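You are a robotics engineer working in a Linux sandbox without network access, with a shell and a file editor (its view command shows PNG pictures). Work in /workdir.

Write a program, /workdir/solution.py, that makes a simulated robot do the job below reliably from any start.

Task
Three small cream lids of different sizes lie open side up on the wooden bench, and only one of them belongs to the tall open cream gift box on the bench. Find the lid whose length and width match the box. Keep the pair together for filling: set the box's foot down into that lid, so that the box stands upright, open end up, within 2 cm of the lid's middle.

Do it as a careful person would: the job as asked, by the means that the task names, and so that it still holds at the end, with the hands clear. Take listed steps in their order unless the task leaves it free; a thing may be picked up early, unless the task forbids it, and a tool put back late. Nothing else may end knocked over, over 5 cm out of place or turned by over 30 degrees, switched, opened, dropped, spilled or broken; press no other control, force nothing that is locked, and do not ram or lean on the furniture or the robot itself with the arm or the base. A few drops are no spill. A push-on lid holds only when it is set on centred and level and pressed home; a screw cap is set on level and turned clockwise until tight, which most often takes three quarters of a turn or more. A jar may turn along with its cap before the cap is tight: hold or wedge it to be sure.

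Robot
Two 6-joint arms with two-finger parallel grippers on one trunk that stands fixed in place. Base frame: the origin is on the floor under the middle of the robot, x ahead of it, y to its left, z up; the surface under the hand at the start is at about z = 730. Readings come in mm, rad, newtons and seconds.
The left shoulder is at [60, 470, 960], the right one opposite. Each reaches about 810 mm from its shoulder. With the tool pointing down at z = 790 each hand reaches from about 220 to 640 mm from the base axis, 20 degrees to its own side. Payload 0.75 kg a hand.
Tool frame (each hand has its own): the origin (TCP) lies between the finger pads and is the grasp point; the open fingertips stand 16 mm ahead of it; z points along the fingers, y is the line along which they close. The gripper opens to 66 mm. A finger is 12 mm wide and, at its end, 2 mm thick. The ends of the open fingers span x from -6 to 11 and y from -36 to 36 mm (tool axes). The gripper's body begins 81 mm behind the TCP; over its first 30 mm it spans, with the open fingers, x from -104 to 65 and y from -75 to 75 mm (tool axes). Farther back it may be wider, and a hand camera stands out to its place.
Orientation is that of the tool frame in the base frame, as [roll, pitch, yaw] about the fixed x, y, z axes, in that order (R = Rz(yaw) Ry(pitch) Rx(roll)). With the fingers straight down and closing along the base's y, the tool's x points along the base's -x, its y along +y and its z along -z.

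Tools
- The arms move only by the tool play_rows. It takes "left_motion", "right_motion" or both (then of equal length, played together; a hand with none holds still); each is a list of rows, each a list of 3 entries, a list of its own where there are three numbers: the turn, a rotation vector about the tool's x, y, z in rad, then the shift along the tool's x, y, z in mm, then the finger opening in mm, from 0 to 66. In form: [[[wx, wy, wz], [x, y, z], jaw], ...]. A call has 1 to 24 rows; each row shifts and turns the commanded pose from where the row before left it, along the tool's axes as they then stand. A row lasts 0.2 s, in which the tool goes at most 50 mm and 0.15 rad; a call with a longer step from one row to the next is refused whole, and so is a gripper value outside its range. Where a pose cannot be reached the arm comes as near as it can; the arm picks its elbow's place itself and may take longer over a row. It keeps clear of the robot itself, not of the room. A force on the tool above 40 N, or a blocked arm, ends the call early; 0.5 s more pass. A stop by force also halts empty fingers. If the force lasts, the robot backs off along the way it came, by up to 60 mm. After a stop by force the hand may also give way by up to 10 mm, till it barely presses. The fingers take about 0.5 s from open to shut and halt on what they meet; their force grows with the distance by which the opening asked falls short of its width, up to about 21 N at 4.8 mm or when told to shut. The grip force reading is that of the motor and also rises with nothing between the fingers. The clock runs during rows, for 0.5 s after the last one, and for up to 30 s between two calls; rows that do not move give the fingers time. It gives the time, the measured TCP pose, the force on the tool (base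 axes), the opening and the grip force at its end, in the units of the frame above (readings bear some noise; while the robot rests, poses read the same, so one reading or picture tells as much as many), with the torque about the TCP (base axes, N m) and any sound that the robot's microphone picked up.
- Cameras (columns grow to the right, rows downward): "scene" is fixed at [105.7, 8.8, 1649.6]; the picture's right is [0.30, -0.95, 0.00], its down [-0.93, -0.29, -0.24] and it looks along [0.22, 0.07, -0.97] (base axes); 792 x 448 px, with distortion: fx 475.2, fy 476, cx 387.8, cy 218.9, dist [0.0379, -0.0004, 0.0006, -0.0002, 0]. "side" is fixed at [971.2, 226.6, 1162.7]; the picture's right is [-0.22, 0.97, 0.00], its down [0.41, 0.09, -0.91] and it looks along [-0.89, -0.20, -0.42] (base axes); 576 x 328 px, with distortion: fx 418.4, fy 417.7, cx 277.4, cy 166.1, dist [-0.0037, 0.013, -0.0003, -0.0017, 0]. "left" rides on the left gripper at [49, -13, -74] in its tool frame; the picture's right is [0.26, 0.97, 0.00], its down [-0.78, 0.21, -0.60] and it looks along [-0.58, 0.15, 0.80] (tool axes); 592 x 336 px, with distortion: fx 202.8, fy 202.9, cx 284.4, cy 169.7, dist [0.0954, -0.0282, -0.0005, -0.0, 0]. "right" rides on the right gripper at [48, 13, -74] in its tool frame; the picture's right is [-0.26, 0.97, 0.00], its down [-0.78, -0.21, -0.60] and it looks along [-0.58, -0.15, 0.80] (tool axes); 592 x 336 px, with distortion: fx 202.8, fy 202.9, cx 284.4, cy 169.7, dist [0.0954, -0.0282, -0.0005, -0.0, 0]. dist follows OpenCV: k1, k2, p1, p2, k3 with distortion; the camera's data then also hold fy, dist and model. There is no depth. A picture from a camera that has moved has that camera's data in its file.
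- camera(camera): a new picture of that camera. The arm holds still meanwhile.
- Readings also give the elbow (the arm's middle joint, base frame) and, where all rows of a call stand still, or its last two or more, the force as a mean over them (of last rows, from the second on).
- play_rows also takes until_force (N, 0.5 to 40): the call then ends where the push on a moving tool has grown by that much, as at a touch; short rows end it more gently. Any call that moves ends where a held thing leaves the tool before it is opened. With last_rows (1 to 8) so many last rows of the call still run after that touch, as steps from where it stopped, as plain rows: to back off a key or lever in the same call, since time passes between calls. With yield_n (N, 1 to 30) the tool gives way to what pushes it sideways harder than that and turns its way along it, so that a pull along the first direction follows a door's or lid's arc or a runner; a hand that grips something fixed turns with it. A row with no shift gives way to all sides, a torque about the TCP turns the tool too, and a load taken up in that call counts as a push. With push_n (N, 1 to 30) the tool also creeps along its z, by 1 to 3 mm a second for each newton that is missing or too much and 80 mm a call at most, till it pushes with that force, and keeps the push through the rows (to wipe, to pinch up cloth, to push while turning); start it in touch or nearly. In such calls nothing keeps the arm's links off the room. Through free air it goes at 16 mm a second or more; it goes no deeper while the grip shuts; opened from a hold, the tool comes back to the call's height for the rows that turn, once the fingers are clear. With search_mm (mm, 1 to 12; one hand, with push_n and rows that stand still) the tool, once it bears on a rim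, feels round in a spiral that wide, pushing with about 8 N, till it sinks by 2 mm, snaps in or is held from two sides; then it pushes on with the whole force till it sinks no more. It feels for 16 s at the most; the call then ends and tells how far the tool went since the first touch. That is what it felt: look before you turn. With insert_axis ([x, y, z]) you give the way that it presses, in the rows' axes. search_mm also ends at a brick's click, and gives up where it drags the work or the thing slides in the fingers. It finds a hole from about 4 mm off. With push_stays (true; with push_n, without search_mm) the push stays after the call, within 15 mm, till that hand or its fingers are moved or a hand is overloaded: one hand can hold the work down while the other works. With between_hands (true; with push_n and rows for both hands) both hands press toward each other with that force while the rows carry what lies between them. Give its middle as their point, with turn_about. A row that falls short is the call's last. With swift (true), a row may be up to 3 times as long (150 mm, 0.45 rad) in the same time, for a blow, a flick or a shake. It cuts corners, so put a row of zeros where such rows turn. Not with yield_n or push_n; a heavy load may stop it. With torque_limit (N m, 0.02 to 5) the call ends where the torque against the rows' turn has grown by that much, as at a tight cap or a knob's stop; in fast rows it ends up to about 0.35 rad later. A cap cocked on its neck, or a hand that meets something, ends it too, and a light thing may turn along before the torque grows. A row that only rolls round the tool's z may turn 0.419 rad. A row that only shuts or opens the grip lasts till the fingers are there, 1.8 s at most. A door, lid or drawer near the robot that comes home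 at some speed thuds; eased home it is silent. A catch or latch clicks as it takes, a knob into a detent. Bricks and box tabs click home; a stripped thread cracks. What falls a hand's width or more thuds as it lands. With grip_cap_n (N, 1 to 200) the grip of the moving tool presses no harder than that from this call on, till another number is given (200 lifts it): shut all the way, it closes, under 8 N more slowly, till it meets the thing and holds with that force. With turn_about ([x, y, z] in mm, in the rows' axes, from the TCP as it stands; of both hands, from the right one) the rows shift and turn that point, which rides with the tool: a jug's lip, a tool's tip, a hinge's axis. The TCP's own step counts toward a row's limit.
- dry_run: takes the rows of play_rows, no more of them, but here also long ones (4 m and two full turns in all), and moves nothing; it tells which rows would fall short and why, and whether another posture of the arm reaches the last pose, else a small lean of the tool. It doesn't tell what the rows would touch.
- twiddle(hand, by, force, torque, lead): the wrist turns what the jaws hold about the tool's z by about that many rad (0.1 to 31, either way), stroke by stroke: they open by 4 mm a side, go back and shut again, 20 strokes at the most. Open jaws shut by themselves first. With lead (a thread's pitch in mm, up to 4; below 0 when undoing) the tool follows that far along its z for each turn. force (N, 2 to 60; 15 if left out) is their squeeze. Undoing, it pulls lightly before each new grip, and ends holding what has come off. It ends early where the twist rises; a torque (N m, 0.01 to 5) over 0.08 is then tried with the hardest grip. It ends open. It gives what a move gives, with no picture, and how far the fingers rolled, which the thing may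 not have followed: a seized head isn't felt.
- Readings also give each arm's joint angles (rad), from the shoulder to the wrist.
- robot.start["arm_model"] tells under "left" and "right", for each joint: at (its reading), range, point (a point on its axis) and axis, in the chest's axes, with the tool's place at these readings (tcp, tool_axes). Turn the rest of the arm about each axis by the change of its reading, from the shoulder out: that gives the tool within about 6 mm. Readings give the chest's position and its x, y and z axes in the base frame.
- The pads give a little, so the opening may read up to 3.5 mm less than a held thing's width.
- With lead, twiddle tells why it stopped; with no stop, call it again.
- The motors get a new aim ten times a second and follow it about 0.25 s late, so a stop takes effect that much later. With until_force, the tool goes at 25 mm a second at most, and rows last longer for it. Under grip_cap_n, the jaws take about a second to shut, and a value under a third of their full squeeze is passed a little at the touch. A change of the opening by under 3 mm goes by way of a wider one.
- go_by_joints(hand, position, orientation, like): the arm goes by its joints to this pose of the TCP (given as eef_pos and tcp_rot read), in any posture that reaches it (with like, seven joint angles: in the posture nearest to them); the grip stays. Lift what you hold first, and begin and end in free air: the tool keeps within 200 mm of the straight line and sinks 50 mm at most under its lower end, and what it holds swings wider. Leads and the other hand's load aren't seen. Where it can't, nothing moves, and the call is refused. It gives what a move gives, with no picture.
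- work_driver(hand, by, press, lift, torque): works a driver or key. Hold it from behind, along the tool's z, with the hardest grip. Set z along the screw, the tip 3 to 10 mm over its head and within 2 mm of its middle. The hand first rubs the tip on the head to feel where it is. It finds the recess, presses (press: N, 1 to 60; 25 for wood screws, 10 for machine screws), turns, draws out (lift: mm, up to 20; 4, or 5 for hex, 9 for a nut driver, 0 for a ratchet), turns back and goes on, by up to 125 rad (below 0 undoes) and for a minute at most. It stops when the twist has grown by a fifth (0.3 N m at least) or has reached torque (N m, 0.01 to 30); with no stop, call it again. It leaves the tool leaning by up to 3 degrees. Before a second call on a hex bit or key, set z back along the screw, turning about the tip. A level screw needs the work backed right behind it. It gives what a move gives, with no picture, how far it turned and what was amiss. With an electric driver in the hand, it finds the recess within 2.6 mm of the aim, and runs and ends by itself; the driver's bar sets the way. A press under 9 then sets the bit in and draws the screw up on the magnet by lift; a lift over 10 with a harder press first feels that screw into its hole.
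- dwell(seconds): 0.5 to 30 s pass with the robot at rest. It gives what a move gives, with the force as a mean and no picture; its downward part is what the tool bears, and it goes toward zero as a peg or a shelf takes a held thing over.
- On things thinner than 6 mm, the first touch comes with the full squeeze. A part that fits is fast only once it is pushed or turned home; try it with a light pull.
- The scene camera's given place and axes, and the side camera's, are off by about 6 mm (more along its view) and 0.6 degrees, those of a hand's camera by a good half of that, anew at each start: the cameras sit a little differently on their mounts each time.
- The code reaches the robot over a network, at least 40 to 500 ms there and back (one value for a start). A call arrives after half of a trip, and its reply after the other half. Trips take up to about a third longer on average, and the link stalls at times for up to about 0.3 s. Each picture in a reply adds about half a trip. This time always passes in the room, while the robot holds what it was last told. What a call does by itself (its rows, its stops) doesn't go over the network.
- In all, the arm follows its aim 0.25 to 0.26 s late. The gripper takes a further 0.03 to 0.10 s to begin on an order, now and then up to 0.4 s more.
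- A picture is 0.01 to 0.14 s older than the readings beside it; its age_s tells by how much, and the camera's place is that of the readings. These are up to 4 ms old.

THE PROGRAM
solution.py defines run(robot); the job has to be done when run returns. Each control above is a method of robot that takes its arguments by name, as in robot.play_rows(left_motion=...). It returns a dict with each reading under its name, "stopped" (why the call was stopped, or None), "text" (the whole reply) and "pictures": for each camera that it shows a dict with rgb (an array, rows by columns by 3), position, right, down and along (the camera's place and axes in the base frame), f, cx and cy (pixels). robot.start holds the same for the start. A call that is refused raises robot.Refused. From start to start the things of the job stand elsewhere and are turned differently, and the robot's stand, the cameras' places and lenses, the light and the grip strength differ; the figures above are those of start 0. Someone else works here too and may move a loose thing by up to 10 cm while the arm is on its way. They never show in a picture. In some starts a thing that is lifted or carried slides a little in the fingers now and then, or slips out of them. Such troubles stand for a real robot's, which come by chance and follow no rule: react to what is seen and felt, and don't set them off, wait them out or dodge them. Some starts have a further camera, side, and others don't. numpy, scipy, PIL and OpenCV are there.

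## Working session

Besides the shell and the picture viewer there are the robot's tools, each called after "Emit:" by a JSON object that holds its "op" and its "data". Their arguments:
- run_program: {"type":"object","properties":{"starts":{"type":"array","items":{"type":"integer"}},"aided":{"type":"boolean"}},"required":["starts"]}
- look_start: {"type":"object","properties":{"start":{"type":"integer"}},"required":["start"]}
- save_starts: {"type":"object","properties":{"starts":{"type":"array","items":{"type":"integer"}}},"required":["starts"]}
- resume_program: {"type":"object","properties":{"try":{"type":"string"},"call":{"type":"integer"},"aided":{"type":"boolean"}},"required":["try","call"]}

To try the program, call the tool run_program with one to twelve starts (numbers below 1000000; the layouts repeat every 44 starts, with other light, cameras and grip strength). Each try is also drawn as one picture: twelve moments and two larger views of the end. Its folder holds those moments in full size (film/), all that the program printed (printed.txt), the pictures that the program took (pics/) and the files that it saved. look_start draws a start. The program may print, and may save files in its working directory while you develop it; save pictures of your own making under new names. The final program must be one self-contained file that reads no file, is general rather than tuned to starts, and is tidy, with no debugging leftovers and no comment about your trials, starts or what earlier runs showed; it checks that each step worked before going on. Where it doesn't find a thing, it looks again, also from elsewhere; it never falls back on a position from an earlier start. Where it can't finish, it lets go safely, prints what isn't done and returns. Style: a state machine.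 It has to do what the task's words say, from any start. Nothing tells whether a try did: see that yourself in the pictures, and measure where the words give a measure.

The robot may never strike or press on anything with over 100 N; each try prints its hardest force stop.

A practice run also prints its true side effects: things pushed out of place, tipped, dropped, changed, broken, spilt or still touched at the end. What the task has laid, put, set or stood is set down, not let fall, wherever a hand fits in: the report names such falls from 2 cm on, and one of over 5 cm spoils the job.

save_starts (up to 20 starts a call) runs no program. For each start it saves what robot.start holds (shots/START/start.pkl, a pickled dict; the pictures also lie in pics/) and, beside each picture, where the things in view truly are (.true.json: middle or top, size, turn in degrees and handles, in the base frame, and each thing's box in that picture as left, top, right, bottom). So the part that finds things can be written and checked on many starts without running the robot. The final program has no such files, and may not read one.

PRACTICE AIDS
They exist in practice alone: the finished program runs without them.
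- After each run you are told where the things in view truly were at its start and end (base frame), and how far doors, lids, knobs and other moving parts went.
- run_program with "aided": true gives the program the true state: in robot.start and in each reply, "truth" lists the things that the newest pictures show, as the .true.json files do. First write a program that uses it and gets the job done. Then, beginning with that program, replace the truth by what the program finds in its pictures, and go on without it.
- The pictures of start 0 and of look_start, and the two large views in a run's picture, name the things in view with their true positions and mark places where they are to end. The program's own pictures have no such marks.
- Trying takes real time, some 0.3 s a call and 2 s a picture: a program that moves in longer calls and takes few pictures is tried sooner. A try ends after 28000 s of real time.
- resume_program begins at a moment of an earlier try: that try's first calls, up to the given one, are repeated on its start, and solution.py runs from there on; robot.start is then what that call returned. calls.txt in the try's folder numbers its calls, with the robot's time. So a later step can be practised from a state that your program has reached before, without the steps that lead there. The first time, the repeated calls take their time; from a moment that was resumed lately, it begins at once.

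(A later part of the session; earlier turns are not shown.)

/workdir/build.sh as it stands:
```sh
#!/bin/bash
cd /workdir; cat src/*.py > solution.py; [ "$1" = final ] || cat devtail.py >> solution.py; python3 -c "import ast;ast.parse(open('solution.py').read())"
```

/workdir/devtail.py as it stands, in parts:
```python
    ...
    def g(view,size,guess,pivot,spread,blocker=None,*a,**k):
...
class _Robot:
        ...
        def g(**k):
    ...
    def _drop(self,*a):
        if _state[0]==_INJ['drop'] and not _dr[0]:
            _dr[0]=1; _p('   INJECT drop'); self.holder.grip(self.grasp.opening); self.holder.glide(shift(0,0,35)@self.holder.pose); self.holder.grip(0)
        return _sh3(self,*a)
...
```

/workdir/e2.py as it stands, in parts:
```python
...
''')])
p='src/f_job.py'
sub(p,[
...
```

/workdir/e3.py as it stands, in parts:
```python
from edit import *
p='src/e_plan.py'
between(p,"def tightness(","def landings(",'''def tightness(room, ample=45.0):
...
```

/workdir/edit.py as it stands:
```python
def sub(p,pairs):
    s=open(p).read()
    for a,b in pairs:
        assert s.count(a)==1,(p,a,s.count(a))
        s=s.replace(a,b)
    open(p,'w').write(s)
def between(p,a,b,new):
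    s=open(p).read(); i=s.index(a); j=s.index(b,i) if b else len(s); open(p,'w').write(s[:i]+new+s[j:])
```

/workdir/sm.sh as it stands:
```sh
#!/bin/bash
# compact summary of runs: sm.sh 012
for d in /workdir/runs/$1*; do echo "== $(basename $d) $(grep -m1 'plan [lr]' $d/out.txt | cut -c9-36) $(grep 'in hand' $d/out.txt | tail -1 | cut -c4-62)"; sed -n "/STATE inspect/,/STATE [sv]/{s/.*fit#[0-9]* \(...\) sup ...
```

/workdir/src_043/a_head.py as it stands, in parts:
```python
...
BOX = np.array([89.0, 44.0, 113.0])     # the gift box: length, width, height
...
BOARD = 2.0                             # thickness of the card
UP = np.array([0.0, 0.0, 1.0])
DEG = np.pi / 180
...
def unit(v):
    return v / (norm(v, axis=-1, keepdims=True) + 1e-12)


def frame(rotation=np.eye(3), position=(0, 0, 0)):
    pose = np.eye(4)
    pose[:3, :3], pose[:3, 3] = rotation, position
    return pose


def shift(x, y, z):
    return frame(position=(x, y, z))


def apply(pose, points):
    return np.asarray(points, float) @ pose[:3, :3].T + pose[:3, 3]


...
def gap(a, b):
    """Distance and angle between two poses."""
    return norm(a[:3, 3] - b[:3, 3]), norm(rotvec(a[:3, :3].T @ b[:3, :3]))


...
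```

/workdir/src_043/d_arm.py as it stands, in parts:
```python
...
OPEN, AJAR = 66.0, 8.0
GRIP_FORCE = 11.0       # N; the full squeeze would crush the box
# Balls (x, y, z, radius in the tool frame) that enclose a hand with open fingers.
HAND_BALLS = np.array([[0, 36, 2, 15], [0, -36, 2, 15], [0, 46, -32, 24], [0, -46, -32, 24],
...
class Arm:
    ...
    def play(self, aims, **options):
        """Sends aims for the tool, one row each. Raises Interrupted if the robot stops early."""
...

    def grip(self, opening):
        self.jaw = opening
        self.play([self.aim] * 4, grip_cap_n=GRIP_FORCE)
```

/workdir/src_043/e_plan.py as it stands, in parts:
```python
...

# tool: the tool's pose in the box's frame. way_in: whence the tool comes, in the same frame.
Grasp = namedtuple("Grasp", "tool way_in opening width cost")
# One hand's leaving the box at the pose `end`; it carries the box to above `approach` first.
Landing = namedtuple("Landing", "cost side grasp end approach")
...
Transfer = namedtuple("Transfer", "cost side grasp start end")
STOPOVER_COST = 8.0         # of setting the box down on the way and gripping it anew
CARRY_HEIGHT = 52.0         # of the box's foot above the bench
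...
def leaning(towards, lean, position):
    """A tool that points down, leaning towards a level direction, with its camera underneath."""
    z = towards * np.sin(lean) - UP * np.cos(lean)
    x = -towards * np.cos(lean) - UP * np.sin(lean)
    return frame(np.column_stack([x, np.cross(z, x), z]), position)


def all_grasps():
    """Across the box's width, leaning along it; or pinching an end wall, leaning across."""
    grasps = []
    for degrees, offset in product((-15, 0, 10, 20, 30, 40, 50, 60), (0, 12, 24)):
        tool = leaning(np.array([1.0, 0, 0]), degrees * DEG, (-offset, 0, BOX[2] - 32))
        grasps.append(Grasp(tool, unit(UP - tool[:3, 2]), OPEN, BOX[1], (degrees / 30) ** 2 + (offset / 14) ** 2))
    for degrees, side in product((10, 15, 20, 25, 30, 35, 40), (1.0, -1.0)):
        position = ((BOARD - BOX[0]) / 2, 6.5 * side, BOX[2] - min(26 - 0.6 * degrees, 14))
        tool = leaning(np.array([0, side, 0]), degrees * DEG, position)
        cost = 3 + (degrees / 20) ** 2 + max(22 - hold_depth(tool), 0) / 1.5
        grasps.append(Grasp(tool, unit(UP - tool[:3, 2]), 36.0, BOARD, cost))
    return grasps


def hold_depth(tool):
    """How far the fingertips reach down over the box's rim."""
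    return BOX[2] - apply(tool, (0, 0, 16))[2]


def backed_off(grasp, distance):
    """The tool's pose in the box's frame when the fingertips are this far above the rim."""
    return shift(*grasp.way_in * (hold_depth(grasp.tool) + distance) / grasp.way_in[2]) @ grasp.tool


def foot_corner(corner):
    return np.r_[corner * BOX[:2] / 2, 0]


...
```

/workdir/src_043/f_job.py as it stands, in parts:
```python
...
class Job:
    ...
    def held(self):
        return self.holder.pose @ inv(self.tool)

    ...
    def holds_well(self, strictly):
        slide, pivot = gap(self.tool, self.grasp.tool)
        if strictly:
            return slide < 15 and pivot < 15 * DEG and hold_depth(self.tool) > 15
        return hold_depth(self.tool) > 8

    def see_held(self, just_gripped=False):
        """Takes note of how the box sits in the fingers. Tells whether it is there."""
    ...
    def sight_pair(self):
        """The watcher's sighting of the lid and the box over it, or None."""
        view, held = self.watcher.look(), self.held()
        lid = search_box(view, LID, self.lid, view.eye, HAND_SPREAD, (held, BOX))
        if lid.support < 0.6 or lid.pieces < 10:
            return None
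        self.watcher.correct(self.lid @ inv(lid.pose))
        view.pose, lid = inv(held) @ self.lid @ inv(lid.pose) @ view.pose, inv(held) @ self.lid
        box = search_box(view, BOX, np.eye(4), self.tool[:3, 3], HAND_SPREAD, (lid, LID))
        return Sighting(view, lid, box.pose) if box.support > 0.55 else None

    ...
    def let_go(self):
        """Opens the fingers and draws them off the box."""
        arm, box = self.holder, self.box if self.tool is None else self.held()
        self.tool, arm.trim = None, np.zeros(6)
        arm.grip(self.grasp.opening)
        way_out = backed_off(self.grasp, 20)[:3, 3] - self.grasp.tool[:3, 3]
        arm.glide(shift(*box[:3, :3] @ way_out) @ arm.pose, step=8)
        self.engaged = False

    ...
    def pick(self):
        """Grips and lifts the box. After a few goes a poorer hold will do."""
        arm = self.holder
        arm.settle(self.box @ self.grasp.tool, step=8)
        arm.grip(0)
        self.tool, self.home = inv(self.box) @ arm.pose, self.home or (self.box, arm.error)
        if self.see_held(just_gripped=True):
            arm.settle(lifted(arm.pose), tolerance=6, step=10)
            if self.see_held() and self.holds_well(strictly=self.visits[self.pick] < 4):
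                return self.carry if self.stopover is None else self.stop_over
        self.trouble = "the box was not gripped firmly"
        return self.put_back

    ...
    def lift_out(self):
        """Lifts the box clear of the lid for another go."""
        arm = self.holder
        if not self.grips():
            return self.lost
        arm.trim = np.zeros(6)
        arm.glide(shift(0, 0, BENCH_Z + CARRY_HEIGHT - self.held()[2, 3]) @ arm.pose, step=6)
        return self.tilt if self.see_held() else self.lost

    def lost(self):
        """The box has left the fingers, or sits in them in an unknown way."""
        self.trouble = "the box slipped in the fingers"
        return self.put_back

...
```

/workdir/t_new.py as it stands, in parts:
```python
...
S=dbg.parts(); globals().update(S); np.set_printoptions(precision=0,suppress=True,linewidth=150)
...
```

```bash
cd /workdir && cat > e4.py <<'E'
from edit import *
import re
p='src/e_plan.py'
between(p,"def all_grasps(","def foot_corner(",'''def all_grasps():
    """Across the box's width, leaning along it; or pinching an end wall, leaning across."""
    grasps = []
    for degrees, offset in product((-15, 0, 10, 20, 30, 40, 50, 60), (0, 12, 24)):
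        tool = leaning(np.array([1.0, 0, 0]), degrees * DEG, (-offset, 0, BOX[2] - 32))
        grasps.append(Grasp(tool, OPEN, BOX[1], GENTLE, (degrees / 30) ** 2 + (offset / 14) ** 2))
    for degrees, side in product((10, 15, 20, 25, 30, 35), (1.0, -1.0)):
        position = ((BOARD - BOX[0]) / 2, 6.5 * side, BOX[2] - min(26 - 0.6 * degrees, 14))
        tool = leaning(np.array([0, side, 0]), degrees * DEG, position)
        grasps.append(Grasp(tool, 36.0, BOARD, FIRM, 3 + (degrees / 20) ** 2 + max(22 - hold_depth(tool), 0)))
    return grasps


def hold_depth(tool):
    """How far the fingertips reach down over the box's rim."""
    return BOX[2] - apply(tool, (0, 0, 16))[2]


def backed_off(tool, distance):
    """The tool's pose in the box's frame once the fingertips are drawn to this far above the rim."""
    way = unit(UP - tool[:3, 2])
    return shift(*way * (hold_depth(tool) + distance) / way[2]) @ tool


''')
sub(p,[("""# tool: the tool's pose in the box's frame. way_in: whence the tool comes, in the same frame.
Grasp = namedtuple("Grasp", "tool way_in opening width cost")
""","""# The tool's pose in the box's frame, the fingers' opening before and in the grip, and their force.
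Grasp = namedtuple("Grasp", "tool opening width force cost")
"""),
("""STOPOVER_COST = 8.0 ""","""GENTLE, FIRM = 11.0, 25.0   # N; a firm squeeze across the box would crush it
STOPOVER_COST = 8.0 """)])
sub('src/d_arm.py',[("GRIP_FORCE = 11.0       # N; the full squeeze would crush the box\n",""),
("""    def grip(self, opening):
        self.jaw = opening
        self.play([self.aim] * 4, grip_cap_n=GRIP_FORCE)""","""    def grip(self, opening, force):
        self.jaw = opening
        self.play([self.aim] * 4, grip_cap_n=force)""")])
p='src/f_job.py'
sub(p,[
("""        arm, box = self.holder, self.box if self.tool is None else self.held()
        self.tool, arm.trim = None, np.zeros(6)
        arm.grip(self.grasp.opening)
        way_out = backed_off(self.grasp, 20)[:3, 3] - self.grasp.tool[:3, 3]
""","""        arm = self.holder
        box, tool = (self.box, self.grasp.tool) if self.tool is None else (self.held(), self.tool)
        self.tool, arm.trim = None, np.zeros(6)
        arm.grip(self.grasp.opening, self.grasp.force)
        way_out = backed_off(tool, 20)[:3, 3] - tool[:3, 3]
"""),
("arm.grip(0)","arm.grip(0, self.grasp.force)"),
("if lid.support < 0.6 or lid.pieces < 10:","if lid.support < 0.6 or lid.pieces < 10 or gap(lid.pose, self.lid)[1] > 11 * DEG:"),
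('''"""Lifts the box clear of the lid for another go."""''','''"""Lifts the box clear of the lid for another go, with a new grip if this one has suffered."""'''),
("""@ arm.pose, step=6)
        return self.tilt if self.see_held() else self.lost
""","""@ arm.pose, step=6)
        return self.tilt if self.see_held() and self.holds_well(strictly=True) else self.lost
"""),
('"""The box has left the fingers, or sits in them in an unknown way."""','"""The box has left the fingers, or sits badly in them."""'),
])
for p in ('src/e_plan.py','src/f_job.py'):
    s=open(p).read(); s=s.replace('backed_off(grasp,','backed_off(grasp.tool,'); open(p,'w').write(s)
sub('devtail.py',[("self.holder.grip(self.grasp.opening);","self.holder.grip(self.grasp.opening,self.grasp.force);"),("self.holder.grip(0)","self.holder.grip(0,self.grasp.force)")])
E
python3 e4.py; grep -n "backed_off\|way_in\|GRIP_FORCE" src/*.py; python3 t_new.py; python3 t_mc5.py
```

```text
src/e_plan.py:48:def backed_off(tool, distance):
src/e_plan.py:97:        room, approach = leeway(side, [end @ grasp.tool, end @ backed_off(grasp.tool, 10)]), end
src/e_plan.py:113:        room = leeway(side, [start @ grasp.tool, start @ backed_off(grasp.tool, 20)])
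src/f_job.py:190:        way_out = backed_off(tool, 20)[:3, 3] - tool[:3, 3]
src/f_job.py:244:        above = arm.joints_at(self.box @ backed_off(grasp.tool, 45))
src/f_job.py:250:        for pose in (backed_off(grasp.tool, 20), backed_off(grasp.tool, 6), grasp.tool):
1 l w44 l20 o0 c0.9 room 89/36 | l w44 l10 o-12 c2.5 room 72/39 0.19s
2 r w44 l40 o0 c4.2 room 68/45 | l w44 l30 o-12 c3.7 room 46/38 0.17s
7 r w2 l30 o-44 c8.0 room 29/56 | r w2 l30 o-44 c8.1 room 29/56 0.11s
8 r w2 l30 o-44 c6.6 room 73/27 | r w2 l25 o-44 c6.5 room 60/38 0.03s
9 r w2 l30 o-44 c6.2 room 52/31 | r w2 l25 o-44 c8.1 room 72/32 0.05s
10 l w44 l30 o-12 c5.1 room 22/21 | l w44 l30 o0 c7.9 room 26/24 0.07s
12 l w44 l20 o0 c0.9 room 62/61 | l w44 l10 o0 c0.8 room 101/49 0.19s
13 r w44 l30 o-12 c3.3 room 61/38 | r w44 l40 o0 c4.1 room 61/50 0.11s
16 r w44 l50 o0 c8.5 room 28/33 | r w44 l40 o-12 c9.8 room 89/25 0.09s
23 r w2 l30 o-44 c10.2 room 72/27 | r w2 l30 o-44 c10.9 room 72/27 0.04s
24 l w44 l30 o0 c2.4 room 34/33 | l w44 l20 o-12 c3.9 room 71/34 0.08s
25 l w2 l30 o-44 c9.8 room 88/30 | r w2 l30 o-44 c9.2 room 50/31 0.07s
33 r w44 l10 o0 c0.6 room 88/70 | r w44 l0 o0 c0.4 room 84/57 0.12s
35 None | None 0.03s
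36 None | None 0.04s
35 l w44 l40 o0 c1.9 room 46/19 [506.  -8.] -30.000000000000004 r w2 l30 o-44 c9.6 room 63/28 2.2157821655273438
35 l w44 l40 o0 c1.9 room 48/-1 [548.  -3.] -30.000000000000004 r w2 l35 o-44 c13.2 room 45/32 2.1692745685577393
36 l w44 l0 o0 c0.0 room 78/92 [421.  89.] -60.00000000000002 r w2 l30 o-44 c8.2 room 41/36 1.309859037399292
36 l w44 l10 o0 c0.1 room 104/68 [437.  60.] -30.000000000000004 r w2 l30 o-44 c12.1 room 40/21 1.1788299083709717
stopovers 86 none 0 [((2, 10), 7), ((2, 15), 40), ((2, 20), 45), ((2, 25), 59), ((2, 30), 90), ((2, 35), 15), ((44, 0), 41), ((44, 10), 56), ((44, 15), 6), ((44, 20), 107), ((44, 30), 74), ((44, 40), 39), ((44, 50), 18), ((44, 60), 3)]
room pct [12. 17. 26. 33. 49.] time max 2.0384140014648438
(129, array([402., 191.]), array([618., -42.]), 105.32684028999944, np.float64(702.9921995552012), True, (2, 30), np.float64(13.777248296854564), 0.7922160625457764, 4)
(204, array([277., 121.]), array([632., -59.]), -25.87635591748497, np.float64(704.7693524982419), False, (2, 30), np.float64(17.334150175537502), 0.3005039691925049, 4)
(374, array([395.,   0.]), array([ 655., -111.]), 129.79952806997494, np.float64(695.2134931411225), False, (2, 30), np.float64(17.024647383749652), 0.2735106945037842, 5)
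(480, array([428.,  14.]), array([ 671., -102.]), -54.70337382009062, np.float64(713.1670287318607), False, (2, 35), np.float64(12.379568076632609), 0.16413569450378418, 2)
(485, array([445.,  46.]), array([631., -51.]), -49.57114201333789, np.float64(707.9977773833066), False, (2, 35), np.float64(12.532768833014797), 0.17734646797180176, 4)
(512, array([514.,  93.]), array([ 677., -122.]), 120.71082413131029, np.float64(708.4438138825197), True, (2, 35), np.float64(14.412807379729657), 0.46849632263183594, 2)
(599, array([522.,  18.]), array([ 668., -115.]), 119.7818216063227, np.float64(703.8958224331978), False, (2, 35), np.float64(16.963877254911836), 0.2580139636993408, 4)
```

```bash
cd /workdir && echo '{}' > inject.json && ./build.sh
```

```text
(no output)
```

Emit:
{"op": "run_program", "data": {"starts": [79], "aided": true}}

```text
start 79: the program ran to its end; ended at 184 s after 98 calls; force stops 0; side effects: none; picture: runs/046_start79/film.png
truly, at the start (base frame, mm): wide gift box middle [583.0, 32.0, 786.0], turned -45.0 degrees; wide gift box lid middle [660.0, -106.0, 741.0], turned -26.0 degrees; maroon gift box lid middle [504.0, -133.0, 736.0], turned -45.0 degrees; slim gift box lid middle [391.0, 164.0, 741.0], turned -45.0 degrees; front left blank near short wall middle [409.0, 277.0, 731.0], turned to 0.0 degrees (shut 0.0, open 90.0); front right blank near short wall middle [524.0, 162.0, 731.0], turned to 0.0 degrees (shut 0.0, open 90.0); front left blank right long wall middle [497.0, 285.0, 731.0], turned to 0.0 degrees (shut 0.0, open 90.0); box blank middle [453.0, 325.0, 731.0], turned -42.0 degrees; front right blank left long wall middle [533.0, 250.0, 731.0], turned to 0.0 degrees (shut 0.0, open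 90.0); front left blank left long wall middle [408.0, 365.0, 731.0], turned to 0.0 degrees (shut 0.0, open 90.0); box blank middle [573.0, 205.0, 731.0], turned -49.0 degrees; front right blank right long wall middle [612.0, 160.0, 731.0], turned to 0.0 degrees (shut 0.0, open 90.0); front left blank far short wall middle [496.0, 374.0, 731.0], turned to 0.0 degrees (shut 0.0, open 90.0); batch card middle [304.0, 431.0, 731.0], turned -45.0 degrees
truly, at the end (base frame, mm): wide gift box middle [652.0, -110.0, 788.0], turned -27.0 degrees; wide gift box lid middle [651.0, -109.0, 741.0], turned -27.0 degrees; batch card middle [304.0, 431.0, 731.0], turned -45.0 degrees; ink pad middle [240.0, 580.0, 738.0], turned -45.0 degrees; bone folder middle [399.0, 520.0, 733.0], turned -37.0 degrees; front left blank left long wall middle [408.0, 365.0, 731.0], turned to 0.0 degrees (shut 0.0, open 90.0); rubber stamp middle [191.0, 672.0, 769.0], turned -45.0 degrees; box blank middle [453.0, 325.0, 731.0], turned -42.0 degrees; front left blank near short wall middle [409.0, 277.0, 731.0], turned to 0.0 degrees (shut 0.0, open 90.0); front left blank far short wall middle [496.0, 374.0, 731.0], turned to 0.0 degrees (shut 0.0, open 90.0); banded bundle of 20 blanks middle [516.0, 615.0, 750.0], turned -43.0 degrees; front left blank right long wall middle [497.0, 285.0, 731.0], turned to 0.0 degrees (shut 0.0, open 90.0); top bench blank near short wall middle [564.0, 433.0, 735.0], turned to -0.0 degrees (shut 0.0, open 90.0); middle bench blank near short wall middle [562.0, 435.0, 733.0], turned to 0.0 degrees (shut 0.0, open 90.0); bottom bench blank near short wall middle [563.0, 434.0, 731.0], turned to 0.0 degrees (shut 0.0, open 90.0); top bench blank left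 long wall middle [564.0, 522.0, 735.0], turned to -0.0 degrees (shut 0.0, open 90.0)
truly, parts that move: front left blank near short wall turns from 0 (shut) to 90 (open) degrees: 0 at the start, 0 to 0 on the way, 0 at the end; front right blank near short wall turns from 0 (shut) to 90 (open) degrees: 0 at the start, 0 to 0 on the way, 0 at the end; front left blank right long wall turns from 0 (shut) to 90 (open) degrees: 0 at the start, 0 to 0 on the way, 0 at the end; front right blank left long wall turns from 0 (shut) to 90 (open) degrees: 0 at the start, 0 to 0 on the way, 0 at the end; front left blank left long wall turns from 0 (shut) to 90 (open) degrees: 0 at the start, 0 to 0 on the way, 0 at the end; front right blank right long wall turns from 0 (shut) to 90 (open) degrees: 0 at the start, 0 to 0 on the way, 0 at the end; front left blank far short wall turns from 0 (shut) to 90 (open) degrees: 0 at the start, 0 to 0 on the way, 0 at the end; top bench blank near short wall turns from 0 (shut) to 90 (open) degrees: -0 at the start, -0 to -0 on the way, -0 at the end
Done: the box stands in its lid.
survey plan approach pick stop_over put_back survey plan approach pick carry tilt measure enter seat release inspect verify
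```

```bash
cd /workdir && ./sm.sh 046; for d in runs/046*; do grep -h "in hand\|plan [lr]" $d/out.txt | uniq; done
```

```text
== 046_start79 left width 44.0 lean 40 [ 0. in hand True [0.5 2.3 1.5] [-0.3  0.2 -1. ] width 0.8
measure enter inset [8. 3.5] depth -23.4 rpy [18.3 -9.4 -0. ] ERR [-1. -0.4 -0.7] m1.9/37
seat release inset [1.8 3.3] depth 20.1 rpy [ 0.7 -0.4 0.3] 
INSPECT box 0.65 34
COLLAR 0.41
INSPECT box 0.70 66
COLLAR 0.97
   plan left width 44.0 lean 40 [ 0.  0. 81.] box [582.9  27.8] -45 lid [ 659.6 -109.9] 155
   in hand True [-1.8 -2.9  0.8] [ 1.2 -1.4 -3.4] width 42.8
   plan right width 2.0 lean 30 [-43.5   6.5 105. ] box [513.4  -4.3] -33 lid [ 659.6 -109.9] -25
   in hand True [0.5 2.3 1.5] [-0.3  0.2 -1. ] width 0.8
```

Emit:
{"op": "run_program", "data": {"starts": [123,167,34,37], "aided": true}}

```text
start 123: the program ran to its end; ended at 153 s after 91 calls; force stops 0; side effects: none; picture: runs/047_start123/film.png
truly, at the start (base frame, mm): wide gift box middle [583.0, 32.0, 786.0], turned -45.0 degrees; wide gift box lid middle [660.0, -106.0, 741.0], turned -26.0 degrees; slim gift box lid middle [391.0, 164.0, 741.0], turned -45.0 degrees; front left blank near short wall middle [409.0, 277.0, 731.0], turned to 0.0 degrees (shut 0.0, open 90.0); maroon gift box lid middle [504.0, -133.0, 736.0], turned -45.0 degrees; front right blank near short wall middle [524.0, 162.0, 731.0], turned to 0.0 degrees (shut 0.0, open 90.0); front left blank right long wall middle [497.0, 285.0, 731.0], turned to 0.0 degrees (shut 0.0, open 90.0); box blank middle [453.0, 325.0, 731.0], turned -42.0 degrees; front right blank left long wall middle [533.0, 250.0, 731.0], turned to 0.0 degrees (shut 0.0, open 90.0); front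 left blank left long wall middle [408.0, 365.0, 731.0], turned to 0.0 degrees (shut 0.0, open 90.0); box blank middle [573.0, 205.0, 731.0], turned -49.0 degrees; front right blank right long wall middle [612.0, 160.0, 731.0], turned to 0.0 degrees (shut 0.0, open 90.0); front left blank far short wall middle [496.0, 374.0, 731.0], turned to 0.0 degrees (shut 0.0, open 90.0); batch card middle [304.0, 431.0, 731.0], turned -45.0 degrees
truly, at the end (base frame, mm): wide gift box middle [651.0, -107.0, 788.0], turned -26.0 degrees; wide gift box lid middle [651.0, -107.0, 741.0], turned -26.0 degrees; batch card middle [304.0, 431.0, 731.0], turned -45.0 degrees; ink pad middle [240.0, 580.0, 738.0], turned -45.0 degrees; bone folder middle [399.0, 520.0, 733.0], turned -37.0 degrees; front left blank left long wall middle [408.0, 365.0, 731.0], turned to 0.0 degrees (shut 0.0, open 90.0); rubber stamp middle [191.0, 672.0, 769.0], turned -45.0 degrees; box blank middle [453.0, 325.0, 731.0], turned -42.0 degrees; front left blank near short wall middle [409.0, 277.0, 731.0], turned to 0.0 degrees (shut 0.0, open 90.0); banded bundle of 20 blanks middle [516.0, 615.0, 750.0], turned -43.0 degrees; top bench blank near short wall middle [564.0, 433.0, 735.0], turned to -0.0 degrees (shut 0.0, open 90.0); front left blank right long wall middle [497.0, 285.0, 731.0], turned to 0.0 degrees (shut 0.0, open 90.0); bottom bench blank near short wall middle [563.0, 434.0, 731.0], turned to 0.0 degrees (shut 0.0, open 90.0); top bench blank left long wall middle [564.0, 522.0, 735.0], turned to -0.0 degrees (shut 0.0, open 90.0); stay tape reel middle [361.0, 757.0, 739.0], turned -45.0 degrees
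truly, parts that move: front left blank near short wall turns from 0 (shut) to 90 (open) degrees: 0 at the start, 0 to 0 on the way, 0 at the end; front right blank near short wall turns from 0 (shut) to 90 (open) degrees: 0 at the start, 0 to 0 on the way, 0 at the end; front left blank right long wall turns from 0 (shut) to 90 (open) degrees: 0 at the start, 0 to 0 on the way, 0 at the end; front right blank left long wall turns from 0 (shut) to 90 (open) degrees: 0 at the start, 0 to 0 on the way, 0 at the end; front left blank left long wall turns from 0 (shut) to 90 (open) degrees: 0 at the start, 0 to 0 on the way, 0 at the end; front right blank right long wall turns from 0 (shut) to 90 (open) degrees: 0 at the start, 0 to 0 on the way, 0 at the end; front left blank far short wall turns from 0 (shut) to 90 (open) degrees: 0 at the start, 0 to 0 on the way, 0 at the end; top bench blank near short wall turns from 0 (shut) to 90 (open) degrees: -0 at the start, -0 to -0 on the way, -0 at the end
Done: the box stands in its lid.
survey plan approach pick stop_over put_back survey plan approach pick carry tilt measure enter seat release inspect verify

start 167: the program ran to its end; ended at 176 s after 98 calls; force stops 0; side effects: none; picture: runs/047_start167/film.png
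truly, at the start (base frame, mm): wide gift box middle [583.0, 32.0, 786.0], turned -45.0 degrees; wide gift box lid middle [660.0, -106.0, 741.0], turned -26.0 degrees; slim gift box lid middle [391.0, 164.0, 741.0], turned -45.0 degrees; maroon gift box lid middle [504.0, -133.0, 736.0], turned -45.0 degrees; front left blank near short wall middle [409.0, 277.0, 731.0], turned to 0.0 degrees (shut 0.0, open 90.0); front right blank near short wall middle [524.0, 162.0, 731.0], turned to 0.0 degrees (shut 0.0, open 90.0); front left blank right long wall middle [497.0, 285.0, 731.0], turned to 0.0 degrees (shut 0.0, open 90.0); front right blank left long wall middle [533.0, 250.0, 731.0], turned to 0.0 degrees (shut 0.0, open 90.0); box blank middle [453.0, 325.0, 731.0], turned -42.0 degrees; box blank middle [573.0, 205.0, 731.0], turned -49.0 degrees; front left blank left long wall middle [408.0, 365.0, 731.0], turned to 0.0 degrees (shut 0.0, open 90.0); front right blank right long wall middle [612.0, 160.0, 731.0], turned to 0.0 degrees (shut 0.0, open 90.0); front left blank far short wall middle [496.0, 374.0, 731.0], turned to 0.0 degrees (shut 0.0, open 90.0); front right blank far short wall middle [622.0, 248.0, 731.0], turned to 0.0 degrees (shut 0.0, open 90.0)
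truly, at the end (base frame, mm): wide gift box middle [653.0, -112.0, 788.0], turned -25.0 degrees; wide gift box lid middle [653.0, -112.0, 741.0], turned -25.0 degrees; batch card middle [304.0, 431.0, 731.0], turned -45.0 degrees; ink pad middle [240.0, 580.0, 738.0], turned -45.0 degrees; bone folder middle [399.0, 520.0, 733.0], turned -37.0 degrees; front left blank left long wall middle [408.0, 365.0, 731.0], turned to 0.0 degrees (shut 0.0, open 90.0); rubber stamp middle [191.0, 672.0, 769.0], turned -45.0 degrees; box blank middle [453.0, 325.0, 731.0], turned -42.0 degrees; front left blank near short wall middle [409.0, 277.0, 731.0], turned to 0.0 degrees (shut 0.0, open 90.0); front left blank far short wall middle [496.0, 374.0, 731.0], turned to 0.0 degrees (shut 0.0, open 90.0); banded bundle of 20 blanks middle [516.0, 615.0, 750.0], turned -43.0 degrees; top bench blank near short wall middle [564.0, 433.0, 735.0], turned to -0.0 degrees (shut 0.0, open 90.0); middle bench blank near short wall middle [562.0, 435.0, 733.0], turned to 0.0 degrees (shut 0.0, open 90.0); front left blank right long wall middle [497.0, 285.0, 731.0], turned to 0.0 degrees (shut 0.0, open 90.0); top bench blank left long wall middle [564.0, 522.0, 735.0], turned to -0.0 degrees (shut 0.0, open 90.0); bottom bench blank near short wall middle [563.0, 434.0, 731.0], turned to 0.0 degrees (shut 0.0, open 90.0)
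truly, parts that move: front left blank near short wall turns from 0 (shut) to 90 (open) degrees: 0 at the start, 0 to 0 on the way, 0 at the end; front right blank near short wall turns from 0 (shut) to 90 (open) degrees: 0 at the start, 0 to 0 on the way, 0 at the end; front left blank right long wall turns from 0 (shut) to 90 (open) degrees: 0 at the start, 0 to 0 on the way, 0 at the end; front right blank left long wall turns from 0 (shut) to 90 (open) degrees: 0 at the start, 0 to 0 on the way, 0 at the end; front left blank left long wall turns from 0 (shut) to 90 (open) degrees: 0 at the start, 0 to 0 on the way, 0 at the end; front right blank right long wall turns from 0 (shut) to 90 (open) degrees: 0 at the start, 0 to 0 on the way, 0 at the end; front left blank far short wall turns from 0 (shut) to 90 (open) degrees: 0 at the start, 0 to 0 on the way, 0 at the end; front right blank far short wall turns from 0 (shut) to 90 (open) degrees: 0 at the start, 0 to 0 on the way, 0 at the end
Done: the box stands in its lid.
survey plan approach pick stop_over put_back survey plan approach pick carry tilt measure enter seat release inspect verify

start 34: the program ran to its end; ended at 125 s after 55 calls; force stops 0; side effects: none; picture: runs/047_start34/film.png
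truly, at the start (base frame, mm): wide gift box middle [345.0, -1.0, 786.0], turned -45.0 degrees; wide gift box lid middle [515.0, 6.0, 741.0], turned -109.0 degrees; slim gift box lid middle [391.0, 164.0, 741.0], turned -45.0 degrees; front left blank near short wall middle [409.0, 277.0, 731.0], turned to 0.0 degrees (shut 0.0, open 90.0); front right blank near short wall middle [524.0, 162.0, 731.0], turned to 0.0 degrees (shut 0.0, open 90.0); front left blank right long wall middle [497.0, 285.0, 731.0], turned to 0.0 degrees (shut 0.0, open 90.0); front right blank left long wall middle [533.0, 250.0, 731.0], turned to 0.0 degrees (shut 0.0, open 90.0); box blank middle [453.0, 325.0, 731.0], turned -42.0 degrees; box blank middle [573.0, 205.0, 731.0], turned -49.0 degrees; front left blank left long wall middle [408.0, 365.0, 731.0], turned to 0.0 degrees (shut 0.0, open 90.0); front right blank right long wall middle [612.0, 160.0, 731.0], turned to 0.0 degrees (shut 0.0, open 90.0); front left blank far short wall middle [496.0, 374.0, 731.0], turned to 0.0 degrees (shut 0.0, open 90.0); front right blank far short wall middle [622.0, 248.0, 731.0], turned to 0.0 degrees (shut 0.0, open 90.0); maroon gift box lid middle [504.0, -133.0, 736.0], turned -45.0 degrees; batch card middle [304.0, 431.0, 731.0], turned -45.0 degrees; taped tray middle [675.0, 88.0, 739.0], turned -41.0 degrees
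truly, at the end (base frame, mm): wide gift box middle [511.0, 22.0, 788.0], turned -109.0 degrees; wide gift box lid middle [511.0, 22.0, 741.0], turned -108.0 degrees; batch card middle [304.0, 431.0, 731.0], turned -45.0 degrees; ink pad middle [240.0, 580.0, 738.0], turned -45.0 degrees; bone folder middle [399.0, 520.0, 733.0], turned -37.0 degrees; front left blank left long wall middle [408.0, 365.0, 731.0], turned to 0.0 degrees (shut 0.0, open 90.0); rubber stamp middle [191.0, 672.0, 769.0], turned -45.0 degrees; box blank middle [453.0, 325.0, 731.0], turned -42.0 degrees; front left blank near short wall middle [409.0, 277.0, 731.0], turned to 0.0 degrees (shut 0.0, open 90.0); front left blank far short wall middle [496.0, 374.0, 731.0], turned to 0.0 degrees (shut 0.0, open 90.0); banded bundle of 20 blanks middle [516.0, 615.0, 750.0], turned -43.0 degrees; top bench blank near short wall middle [564.0, 433.0, 735.0], turned to -0.0 degrees (shut 0.0, open 90.0); middle bench blank near short wall middle [562.0, 435.0, 733.0], turned to 0.0 degrees (shut 0.0, open 90.0); stay tape reel middle [361.0, 757.0, 739.0], turned -45.0 degrees; front left blank right long wall middle [497.0, 285.0, 731.0], turned to 0.0 degrees (shut 0.0, open 90.0); top bench blank left long wall middle [564.0, 522.0, 735.0], turned to -0.0 degrees (shut 0.0, open 90.0)
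truly, parts that move: front left blank near short wall turns from 0 (shut) to 90 (open) degrees: 0 at the start, 0 to 0 on the way, 0 at the end; front right blank near short wall turns from 0 (shut) to 90 (open) degrees: 0 at the start, 0 to 0 on the way, 0 at the end; front left blank right long wall turns from 0 (shut) to 90 (open) degrees: 0 at the start, 0 to 0 on the way, 0 at the end; front right blank left long wall turns from 0 (shut) to 90 (open) degrees: 0 at the start, 0 to 0 on the way, 0 at the end; front left blank left long wall turns from 0 (shut) to 90 (open) degrees: 0 at the start, 0 to 0 on the way, 0 at the end; front right blank right long wall turns from 0 (shut) to 90 (open) degrees: 0 at the start, 0 to 0 on the way, 0 at the end; front left blank far short wall turns from 0 (shut) to 90 (open) degrees: 0 at the start, 0 to 0 on the way, 0 at the end; front right blank far short wall turns from 0 (shut) to 90 (open) degrees: 0 at the start, 0 to 0 on the way, 0 at the end
Done: the box stands in its lid.
survey plan approach pick carry tilt measure enter seat release inspect verify

start 37: the program ran to its end; ended at 131 s after 62 calls; force stops 1, the hardest at 40 N; side effects: none; picture: runs/047_start37/film.png
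truly, at the start (base frame, mm): wide gift box middle [259.0, 115.0, 786.0], turned -45.0 degrees; wide gift box lid middle [514.0, -58.0, 741.0], turned -176.0 degrees; maroon gift box lid middle [398.0, -97.0, 736.0], turned -45.0 degrees; front right blank near short wall middle [417.0, 198.0, 731.0], turned to 0.0 degrees (shut 0.0, open 90.0); slim gift box lid middle [285.0, 200.0, 741.0], turned -45.0 degrees; box blank middle [467.0, 241.0, 731.0], turned -49.0 degrees; front right blank left long wall middle [427.0, 286.0, 731.0], turned to 0.0 degrees (shut 0.0, open 90.0); front right blank right long wall middle [506.0, 195.0, 731.0], turned to 0.0 degrees (shut 0.0, open 90.0); front left blank right long wall middle [391.0, 321.0, 731.0], turned to 0.0 degrees (shut 0.0, open 90.0); front left blank near short wall middle [303.0, 312.0, 731.0], turned to 0.0 degrees (shut 0.0, open 90.0); front right blank far short wall middle [516.0, 283.0, 731.0], turned to 0.0 degrees (shut 0.0, open 90.0); box blank middle [346.0, 361.0, 731.0], turned -42.0 degrees; taped tray middle [569.0, 124.0, 739.0], turned -41.0 degrees; front left blank far short wall middle [390.0, 409.0, 731.0], turned to 0.0 degrees (shut 0.0, open 90.0); rear right blank near short wall middle [553.0, 331.0, 731.0], turned to 0.0 degrees (shut 0.0, open 90.0); front left blank left long wall middle [302.0, 401.0, 731.0], turned to 0.0 degrees (shut 0.0, open 90.0)
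truly, at the end (base frame, mm): wide gift box middle [523.0, -63.0, 788.0], turned -175.0 degrees; wide gift box lid middle [523.0, -64.0, 741.0], turned -176.0 degrees; front left blank left long wall middle [302.0, 401.0, 731.0], turned to 0.0 degrees (shut 0.0, open 90.0); batch card middle [198.0, 467.0, 731.0], turned -45.0 degrees; bone folder middle [293.0, 555.0, 733.0], turned -37.0 degrees; box blank middle [346.0, 361.0, 731.0], turned -42.0 degrees; front left blank far short wall middle [390.0, 409.0, 731.0], turned to 0.0 degrees (shut 0.0, open 90.0); front left blank near short wall middle [303.0, 312.0, 731.0], turned to 0.0 degrees (shut 0.0, open 90.0); top bench blank near short wall middle [457.0, 469.0, 735.0], turned to -0.0 degrees (shut 0.0, open 90.0); middle bench blank near short wall middle [456.0, 470.0, 733.0], turned to 0.0 degrees (shut 0.0, open 90.0); bottom bench blank near short wall middle [457.0, 470.0, 731.0], turned to 0.0 degrees (shut 0.0, open 90.0); front left blank right long wall middle [391.0, 321.0, 731.0], turned to 0.0 degrees (shut 0.0, open 90.0); top bench blank left long wall middle [458.0, 557.0, 735.0], turned to -0.0 degrees (shut 0.0, open 90.0); banded bundle of 20 blanks middle [410.0, 651.0, 750.0], turned -43.0 degrees; middle bench blank left long wall middle [459.0, 559.0, 733.0], turned to 0.0 degrees (shut 0.0, open 90.0); box blank middle [502.0, 516.0, 735.0], turned -43.0 degrees
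truly, parts that move: front right blank near short wall turns from 0 (shut) to 90 (open) degrees: 0 at the start, 0 to 0 on the way, 0 at the end; front right blank left long wall turns from 0 (shut) to 90 (open) degrees: 0 at the start, 0 to 0 on the way, 0 at the end; front right blank right long wall turns from 0 (shut) to 90 (open) degrees: 0 at the start, 0 to 0 on the way, 0 at the end; front left blank right long wall turns from 0 (shut) to 90 (open) degrees: 0 at the start, 0 to 0 on the way, 0 at the end; front left blank near short wall turns from 0 (shut) to 90 (open) degrees: 0 at the start, 0 to 0 on the way, 0 at the end; front right blank far short wall turns from 0 (shut) to 90 (open) degrees: 0 at the start, 0 to 0 on the way, 0 at the end; front left blank far short wall turns from 0 (shut) to 90 (open) degrees: 0 at the start, 0 to 0 on the way, 0 at the end; rear right blank near short wall turns from 0 (shut) to 90 (open) degrees: 0 at the start, 0 to 0 on the way, 0 at the end
Done: the box stands in its lid.
survey plan approach pick carry tilt measure enter seat release inspect verify
```

```bash
cd /workdir && cp -r src src_046; ./sm.sh 047; for d in runs/047*; do echo $d; grep -h "in hand\|plan [lr]" $d/out.txt | uniq; done
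```

```text
== 047_start123 left width 44.0 lean 40 [ 0. in hand True [-0.1  1.  -0.7] [-1.2 -0.3  0.5] width 1.0
measure enter inset [10.4 6.9] depth -33.6 rpy [ 18.6 -10.7 -0.9] ERR [-1.7 1. 0.4] m2.7/47
seat release inset [-2.2 5.2] depth 19.9 rpy [2. 0.5 0.5] 
INSPECT box 0.73 35
COLLAR 0.66
== 047_start167 left width 44.0 lean 40 [ 0. in hand True [-0.   0.3  0.1] [ 0.1 -0.3 -0.4] width 1.0
measure enter inset [5.4 1.5] depth -19.9 rpy [15.9 -9.1 1.2] ERR [0.3 2.7 0.5] m17.4/35 m12.1/71 m9.6/36
seat release inset [2. 4.1] depth 18.2 rpy [ 1.1 -0.4 0.2] 
INSPECT box 0.63 23
COLLAR 0.52
INSPECT box 0.71 84
COLLAR 0.99
== 047_start34 right width 44.0 lean 40 [ 0 in hand True [-0.2  0.6 -2.2] [ 0.2  0.2 -0.6] width 42.8
measure enter inset [22. 8.4] depth -10.4 rpy [-18.6 12.1 -1.8] ERR [-0.5 -0.5 -0.1] m8.0/34
seat release inset [0.7 0.6] depth 24.9 rpy [-0.1 0.2 -0.3] 
INSPECT box 0.72 44
COLLAR 0.93
== 047_start37 right width 44.0 lean 30 [ 0 in hand True [-0.8  2.5 -4.1] [-0.6 -0.3 -0.4] width 42.9
STOPPED play_rows stopped in row 3 (right hand): the force on the tool passed its limit at 40 N (the readings
measure enter inset [14.4 9.2] depth -23.3 rpy [17.6 11.9 1.4] ERR [ 0.9 0.3 -0.3] m1.4/60
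seat release inset [-3.3 1.2] depth 17.2 rpy [ 0.3 -0.5 -0. ] 
INSPECT box 0.74 54
COLLAR 0.85
runs/047_start123
   plan left width 44.0 lean 40 [ 0.  0. 81.] box [584.5  23.1] -45 lid [ 661.6 -117.5] 152
   in hand True [-0.1 -0.3  2.9] [-0.1 -0.4  0.4] width 42.6
   plan right width 2.0 lean 30 [-43.5   6.5 105. ] box [515.4  -9.5] -30 lid [ 662.3 -117.9] -28
   in hand True [-0.1  0.8 -0.8] [ 0.2 -0.1  0.3] width 1.0
   in hand True [-0.1  1.  -0.7] [-1.2 -0.3  0.5] width 1.0
runs/047_start167
   plan left width 44.0 lean 40 [ 0.  0. 81.] box [567.8  28.2] -45 lid [ 645.8 -109.3] 155
   in hand True [-2.2 -1.5 -1.8] [-0.1  0.4 -0.2] width 42.7
   plan right width 2.0 lean 30 [-43.5   6.5 105. ] box [532.6  -4.6] -30 lid [ 644.8 -109.6] -25
   in hand True [-0.   0.3  0.1] [ 0.1 -0.3 -0.4] width 1.0
runs/047_start34
   plan right width 44.0 lean 40 [ 0.  0. 81.] box [355.1  -3.7] 135 lid [526.3   3.4] 70
   in hand True [-0.2  0.6 -2.2] [ 0.2  0.2 -0.6] width 42.8
runs/047_start37
   plan right width 44.0 lean 30 [ 0.  0. 81.] box [259.6 106.6] 135 lid [516.7 -68.9] 5
   in hand True [-0.8  2.5 -4.1] [-0.6 -0.3 -0.4] width 42.9
```

```bash
cd /workdir; sed -n '/STATE approach/,/STATE enter/p' runs/047_start34/out.txt | cut -c1-130 | tr -s ' ' | grep -v "in hand"; grep -B3 -A3 STOPPED runs/047_start37/out.txt | cut -c1-330; awk '{printf "%s:%s ", $2,substr($4,1,3)}' runs/042_start34/calls.txt; echo; grep -h "measure enter" runs/0[2-4]*/out.txt runs/01[6-9]*/out.txt | sed 's/.*depth \([-0-9.]*\).*/\1/' | sort -n | tr '\n' ' '
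```

```text
STATE approach call 3 
 fit#0 box sup 1.00 n 41 d [ -5.7 -5.1 -16.5] [-2.9 -3.1 1.6]
 sight True off grasp [-48.6 -9.6 106.1] err [15.3 -5.5 13.4] [ 2.9 3.1 -1.6]
 fit#1 box sup 0.94 n 55 d [-0.2 -0.7 0.4] [ 0.4 -0.2 0.5]
 sight True off grasp [-22.7 -0.8 63.9] err [15.7 -4.1 13.1] [ 2.6 3.2 -2.1]
 fit#2 box sup 0.91 n 55 d [-0.1 -0.5 0. ] [-0.1 0. 0.1]
 sight True off grasp [-17.3 -0.6 51. ] err [15.8 -3.7 13. ] [ 2.6 3.2 -2.2]
 fit#3 box sup 0.87 n 35 d [ 0.2 -0.6 0.4] [ 0.1 -0.2 -0.3]
 sight True off grasp [-0. -0.3 -0.5] err [15.9 -2.9 12.6] [ 2.5 3.4 -1.9]
STATE pick call 14 
 fit#4 box sup 0.75 n 34 d [-1. -0.5 0.4] [-0.2 -0.2 -0.7]
 truth@20 box [343 -2 838] -45 t0 f52; box lid [515 6 741] -109 t0 f0;
 fit#5 box sup 0.87 n 34 d [ 0.1 0.1 -0.1] [-0. 0.1 0. ]
STATE carry call 21 
 truth@23 box [499 32 832] -110 t0 f45; box lid [515 6 741] -109 t0 f0;
 fit#6 box sup 0.97 n 32 d [ 0.3 0. -0.1] [-0. 0.2 0. ]
STATE tilt call 24 
STATE measure call 26 
 truth@29 box [502 4 835] -111 t22 f37; box lid [515 6 741] -109 t0 f0;
 fit#7 box sup 0.93 n 33 d [ 0.2 0.1 -0.1] [-0.1 0.2 0. ]
 fit#8 lid sup 0.84 n 30 d [-20.7 1.5 -0.6] [0.3 3.7 1.3]
 fit#9 box sup 0.75 n 70 d [-10.5 3.1 -13.4] [ 0.4 1.5 -2.1]
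 sight [ 8.5 -84.6 -52.6] eye dist 265
 truth@35 box [501 4 831] -111 t22 f32; box lid [515 6 741] -109 t0 f0;
 fit#10 box sup 0.95 n 30 d [ 0.4 0.2 -0.2] [-0.1 0.2 0.1]
 fit#11 lid sup 0.74 n 22 d [ 2.3 0.1 -1. ] [-0.1 0.1 0.4]
 fit#12 box sup 0.78 n 45 d [ -7.4 4.7 -12.7] [ 0.7 0.5 -2.1]
 sight [-47. -69.8 -54. ] eye dist 273
 triangulate miss 8.0 angle 34
 measure enter call 37 inset [22. 8.4] depth -10.4 rpy [-18.6 12.1 -1.8] ERR [-0.5 -0.5 -0.1]
STATE enter call 37 
   fit#5 box sup 0.70 n 56 d [-1.2 -0.8 -0.2] [ 0.6 -0.8 -0.2]
   in hand True [-0.8  2.5 -4.1] [-0.6 -0.3 -0.4] width 42.9
STATE carry call 24 
   STOPPED call 25 play_rows stopped in row 3 (right hand): the force on the tool passed its limit at 40 N (the readings are from after the stop); the commanded pose is now the measured one
   truth@30 box [532 -78 830] -173 t1 f43; box lid [514 -58 741] -176 t0 f0;
   fit#6 box sup 0.77 n 64 d [-0.6 -0.4 -0.1] [ 0.3 -0.4 -0.2]
   in hand True [-0.8  2.5 -4.1] [-0.6 -0.3 -0.4] width 42.9
3.9:pla 8.0:pla 8.3:cam 15.9:pla 18.1:pla 19.9:pla 20.1:cam 22.9:pla 23.1:cam 25.1:pla 25.3:cam 27.9:pla 28.3:cam 30.0:pla 31.0:pla 34.2:pla 34.4:cam 35.9:dwe 38.0:pla 38.3:cam 39.8:dwe 44.7:pla 45.0:cam 46.4:dwe 49.2:pla 51.0:pla 57.1:pla 58.1:pla 58.4:cam 59.8:dwe 60.1:cam 68.4:pla 74.0:pla 76.1:pla 76.4:cam 77.9:dwe 78.2:cam 81.4:pla 81.7:cam 83.1:dwe 85.3:pla 91.0:pla 96.6:pla 99.2:pla 99.5:cam 105.1:dwe 107.9:pla 108.2:cam 113.4:dwe 116.0:pla 117.2:pla 123.2:pla 128.9:pla 131.4:pla 131.6:cam 137.6:dwe 137.8:cam 144.7:pla 145.0:cam 149.7:dwe 150.1:cam 158.4:pla 164.1:pla 165.2:pla 165.5:cam 170.2:dwe 170.5:cam 174.0:pla 175.9:pla 176.1:cam 180.8:dwe 182.8:pla 188.4:pla 193.9:pla 196.3:pla 196.6:cam 198.0:dwe 199.8:pla 202.4:pla 202.6:cam 209.1:pla 212.1:pla 213.9:pla 219.5:pla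 220.8:pla 221.1:cam 
-39.7 -38.5 -35.5 -33.6 -32.6 -32.5 -32.1 -31.7 -31.3 -31.2 -30.0 -29.3 -29.3 -28.6 -28.5 -27.7 -27.6 -27.5 -27.5 -27.3 -27.3 -27.1 -26.7 -26.6 -26.4 -26.3 -26.1 -25.9 -25.4 -25.3 -25.3 -25.0 -24.9 -24.9 -24.8 -24.5 -24.1 -24.1 -24.1 -24.0 -23.7 -23.6 -23.5 -23.4 -23.3 -23.0 -22.8 -22.7 -22.3 -22.1 -22.0 -21.9 -21.8 -21.7 -21.5 -21.5 -21.5 -21.0 -20.7 -20.7 -20.7 -20.6 -20.6 -20.6 -20.5 -20.0 -20.0 -19.9 -19.9 -19.7 -19.5 -19.2 -19.2 -18.6 -18.5 -18.3 -17.5 -17.3 -17.3 -16.7 -16.0 -15.5 -15.2 -15.0 -14.4 -14.2 -14.1 -14.0 -13.2 -11.4 -10.4 
```

```bash
cd /workdir && grep -h "plan [lr]" runs/01[2-9]*/out.txt runs/0[2-4]*/out.txt | awk '{print $4,$6}' | sort -n -k1 -k2 | uniq -c | tr '\n' ';'; echo; grep -h "plan [lr]" runs/01[6-9]*/out.txt runs/0[2-4]*/out.txt | grep "width 44" | sed 's/.*lean \([0-9]*\) \[ *\([-0-9.]*\).*/\1 \2/' | sort -n | uniq -c | tr '\n' ';'; echo; cat > t_mc6.py <<'E'
import t_mc5; from t_mc5 import *
G=[g for g in all_grasps() if not (g.width>5 and (g.tool[0,2]<-0.01 or g.tool[0,2]>0.8))]
S['all_grasps']=lambda:G
if __name__=='__main__':
    with Pool(2) as P: Q=P.map(one,range(600))
    print('stopovers',sum(q[5] for q in Q),'none',sum(q[6] is None for q in Q),sorted(Counter(q[6] for q in Q if q[6]).items()))
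    print('room pct',np.percentile([q[7] for q in Q if q[6]],[0,1,5,10,50]),'time max',max(q[8] for q in Q))
E
python3 t_mc6.py
```

```text
      6 2.0 20;      9 2.0 25;     26 2.0 30;      3 2.0 35;      9 2.0 40;      3 44.0 0;      5 44.0 10;     17 44.0 20;     35 44.0 30;     20 44.0 40;      1 44.0 50;
      3 0 0.;      5 10 0.;     10 20 0.;     11 30 -12.;      4 30 -24.;      9 30 0.;      1 40 -12.;      4 40 -24.;     12 40 0.;      1 50 0.;
stopovers 86 none 0 [((2, 10), 8), ((2, 15), 40), ((2, 20), 45), ((2, 25), 59), ((2, 30), 90), ((2, 35), 15), ((44, 0), 41), ((44, 10), 60), ((44, 20), 108), ((44, 30), 74), ((44, 40), 39), ((44, 50), 21)]
room pct [12. 17. 26. 33. 49.] time max 1.486353874206543
```

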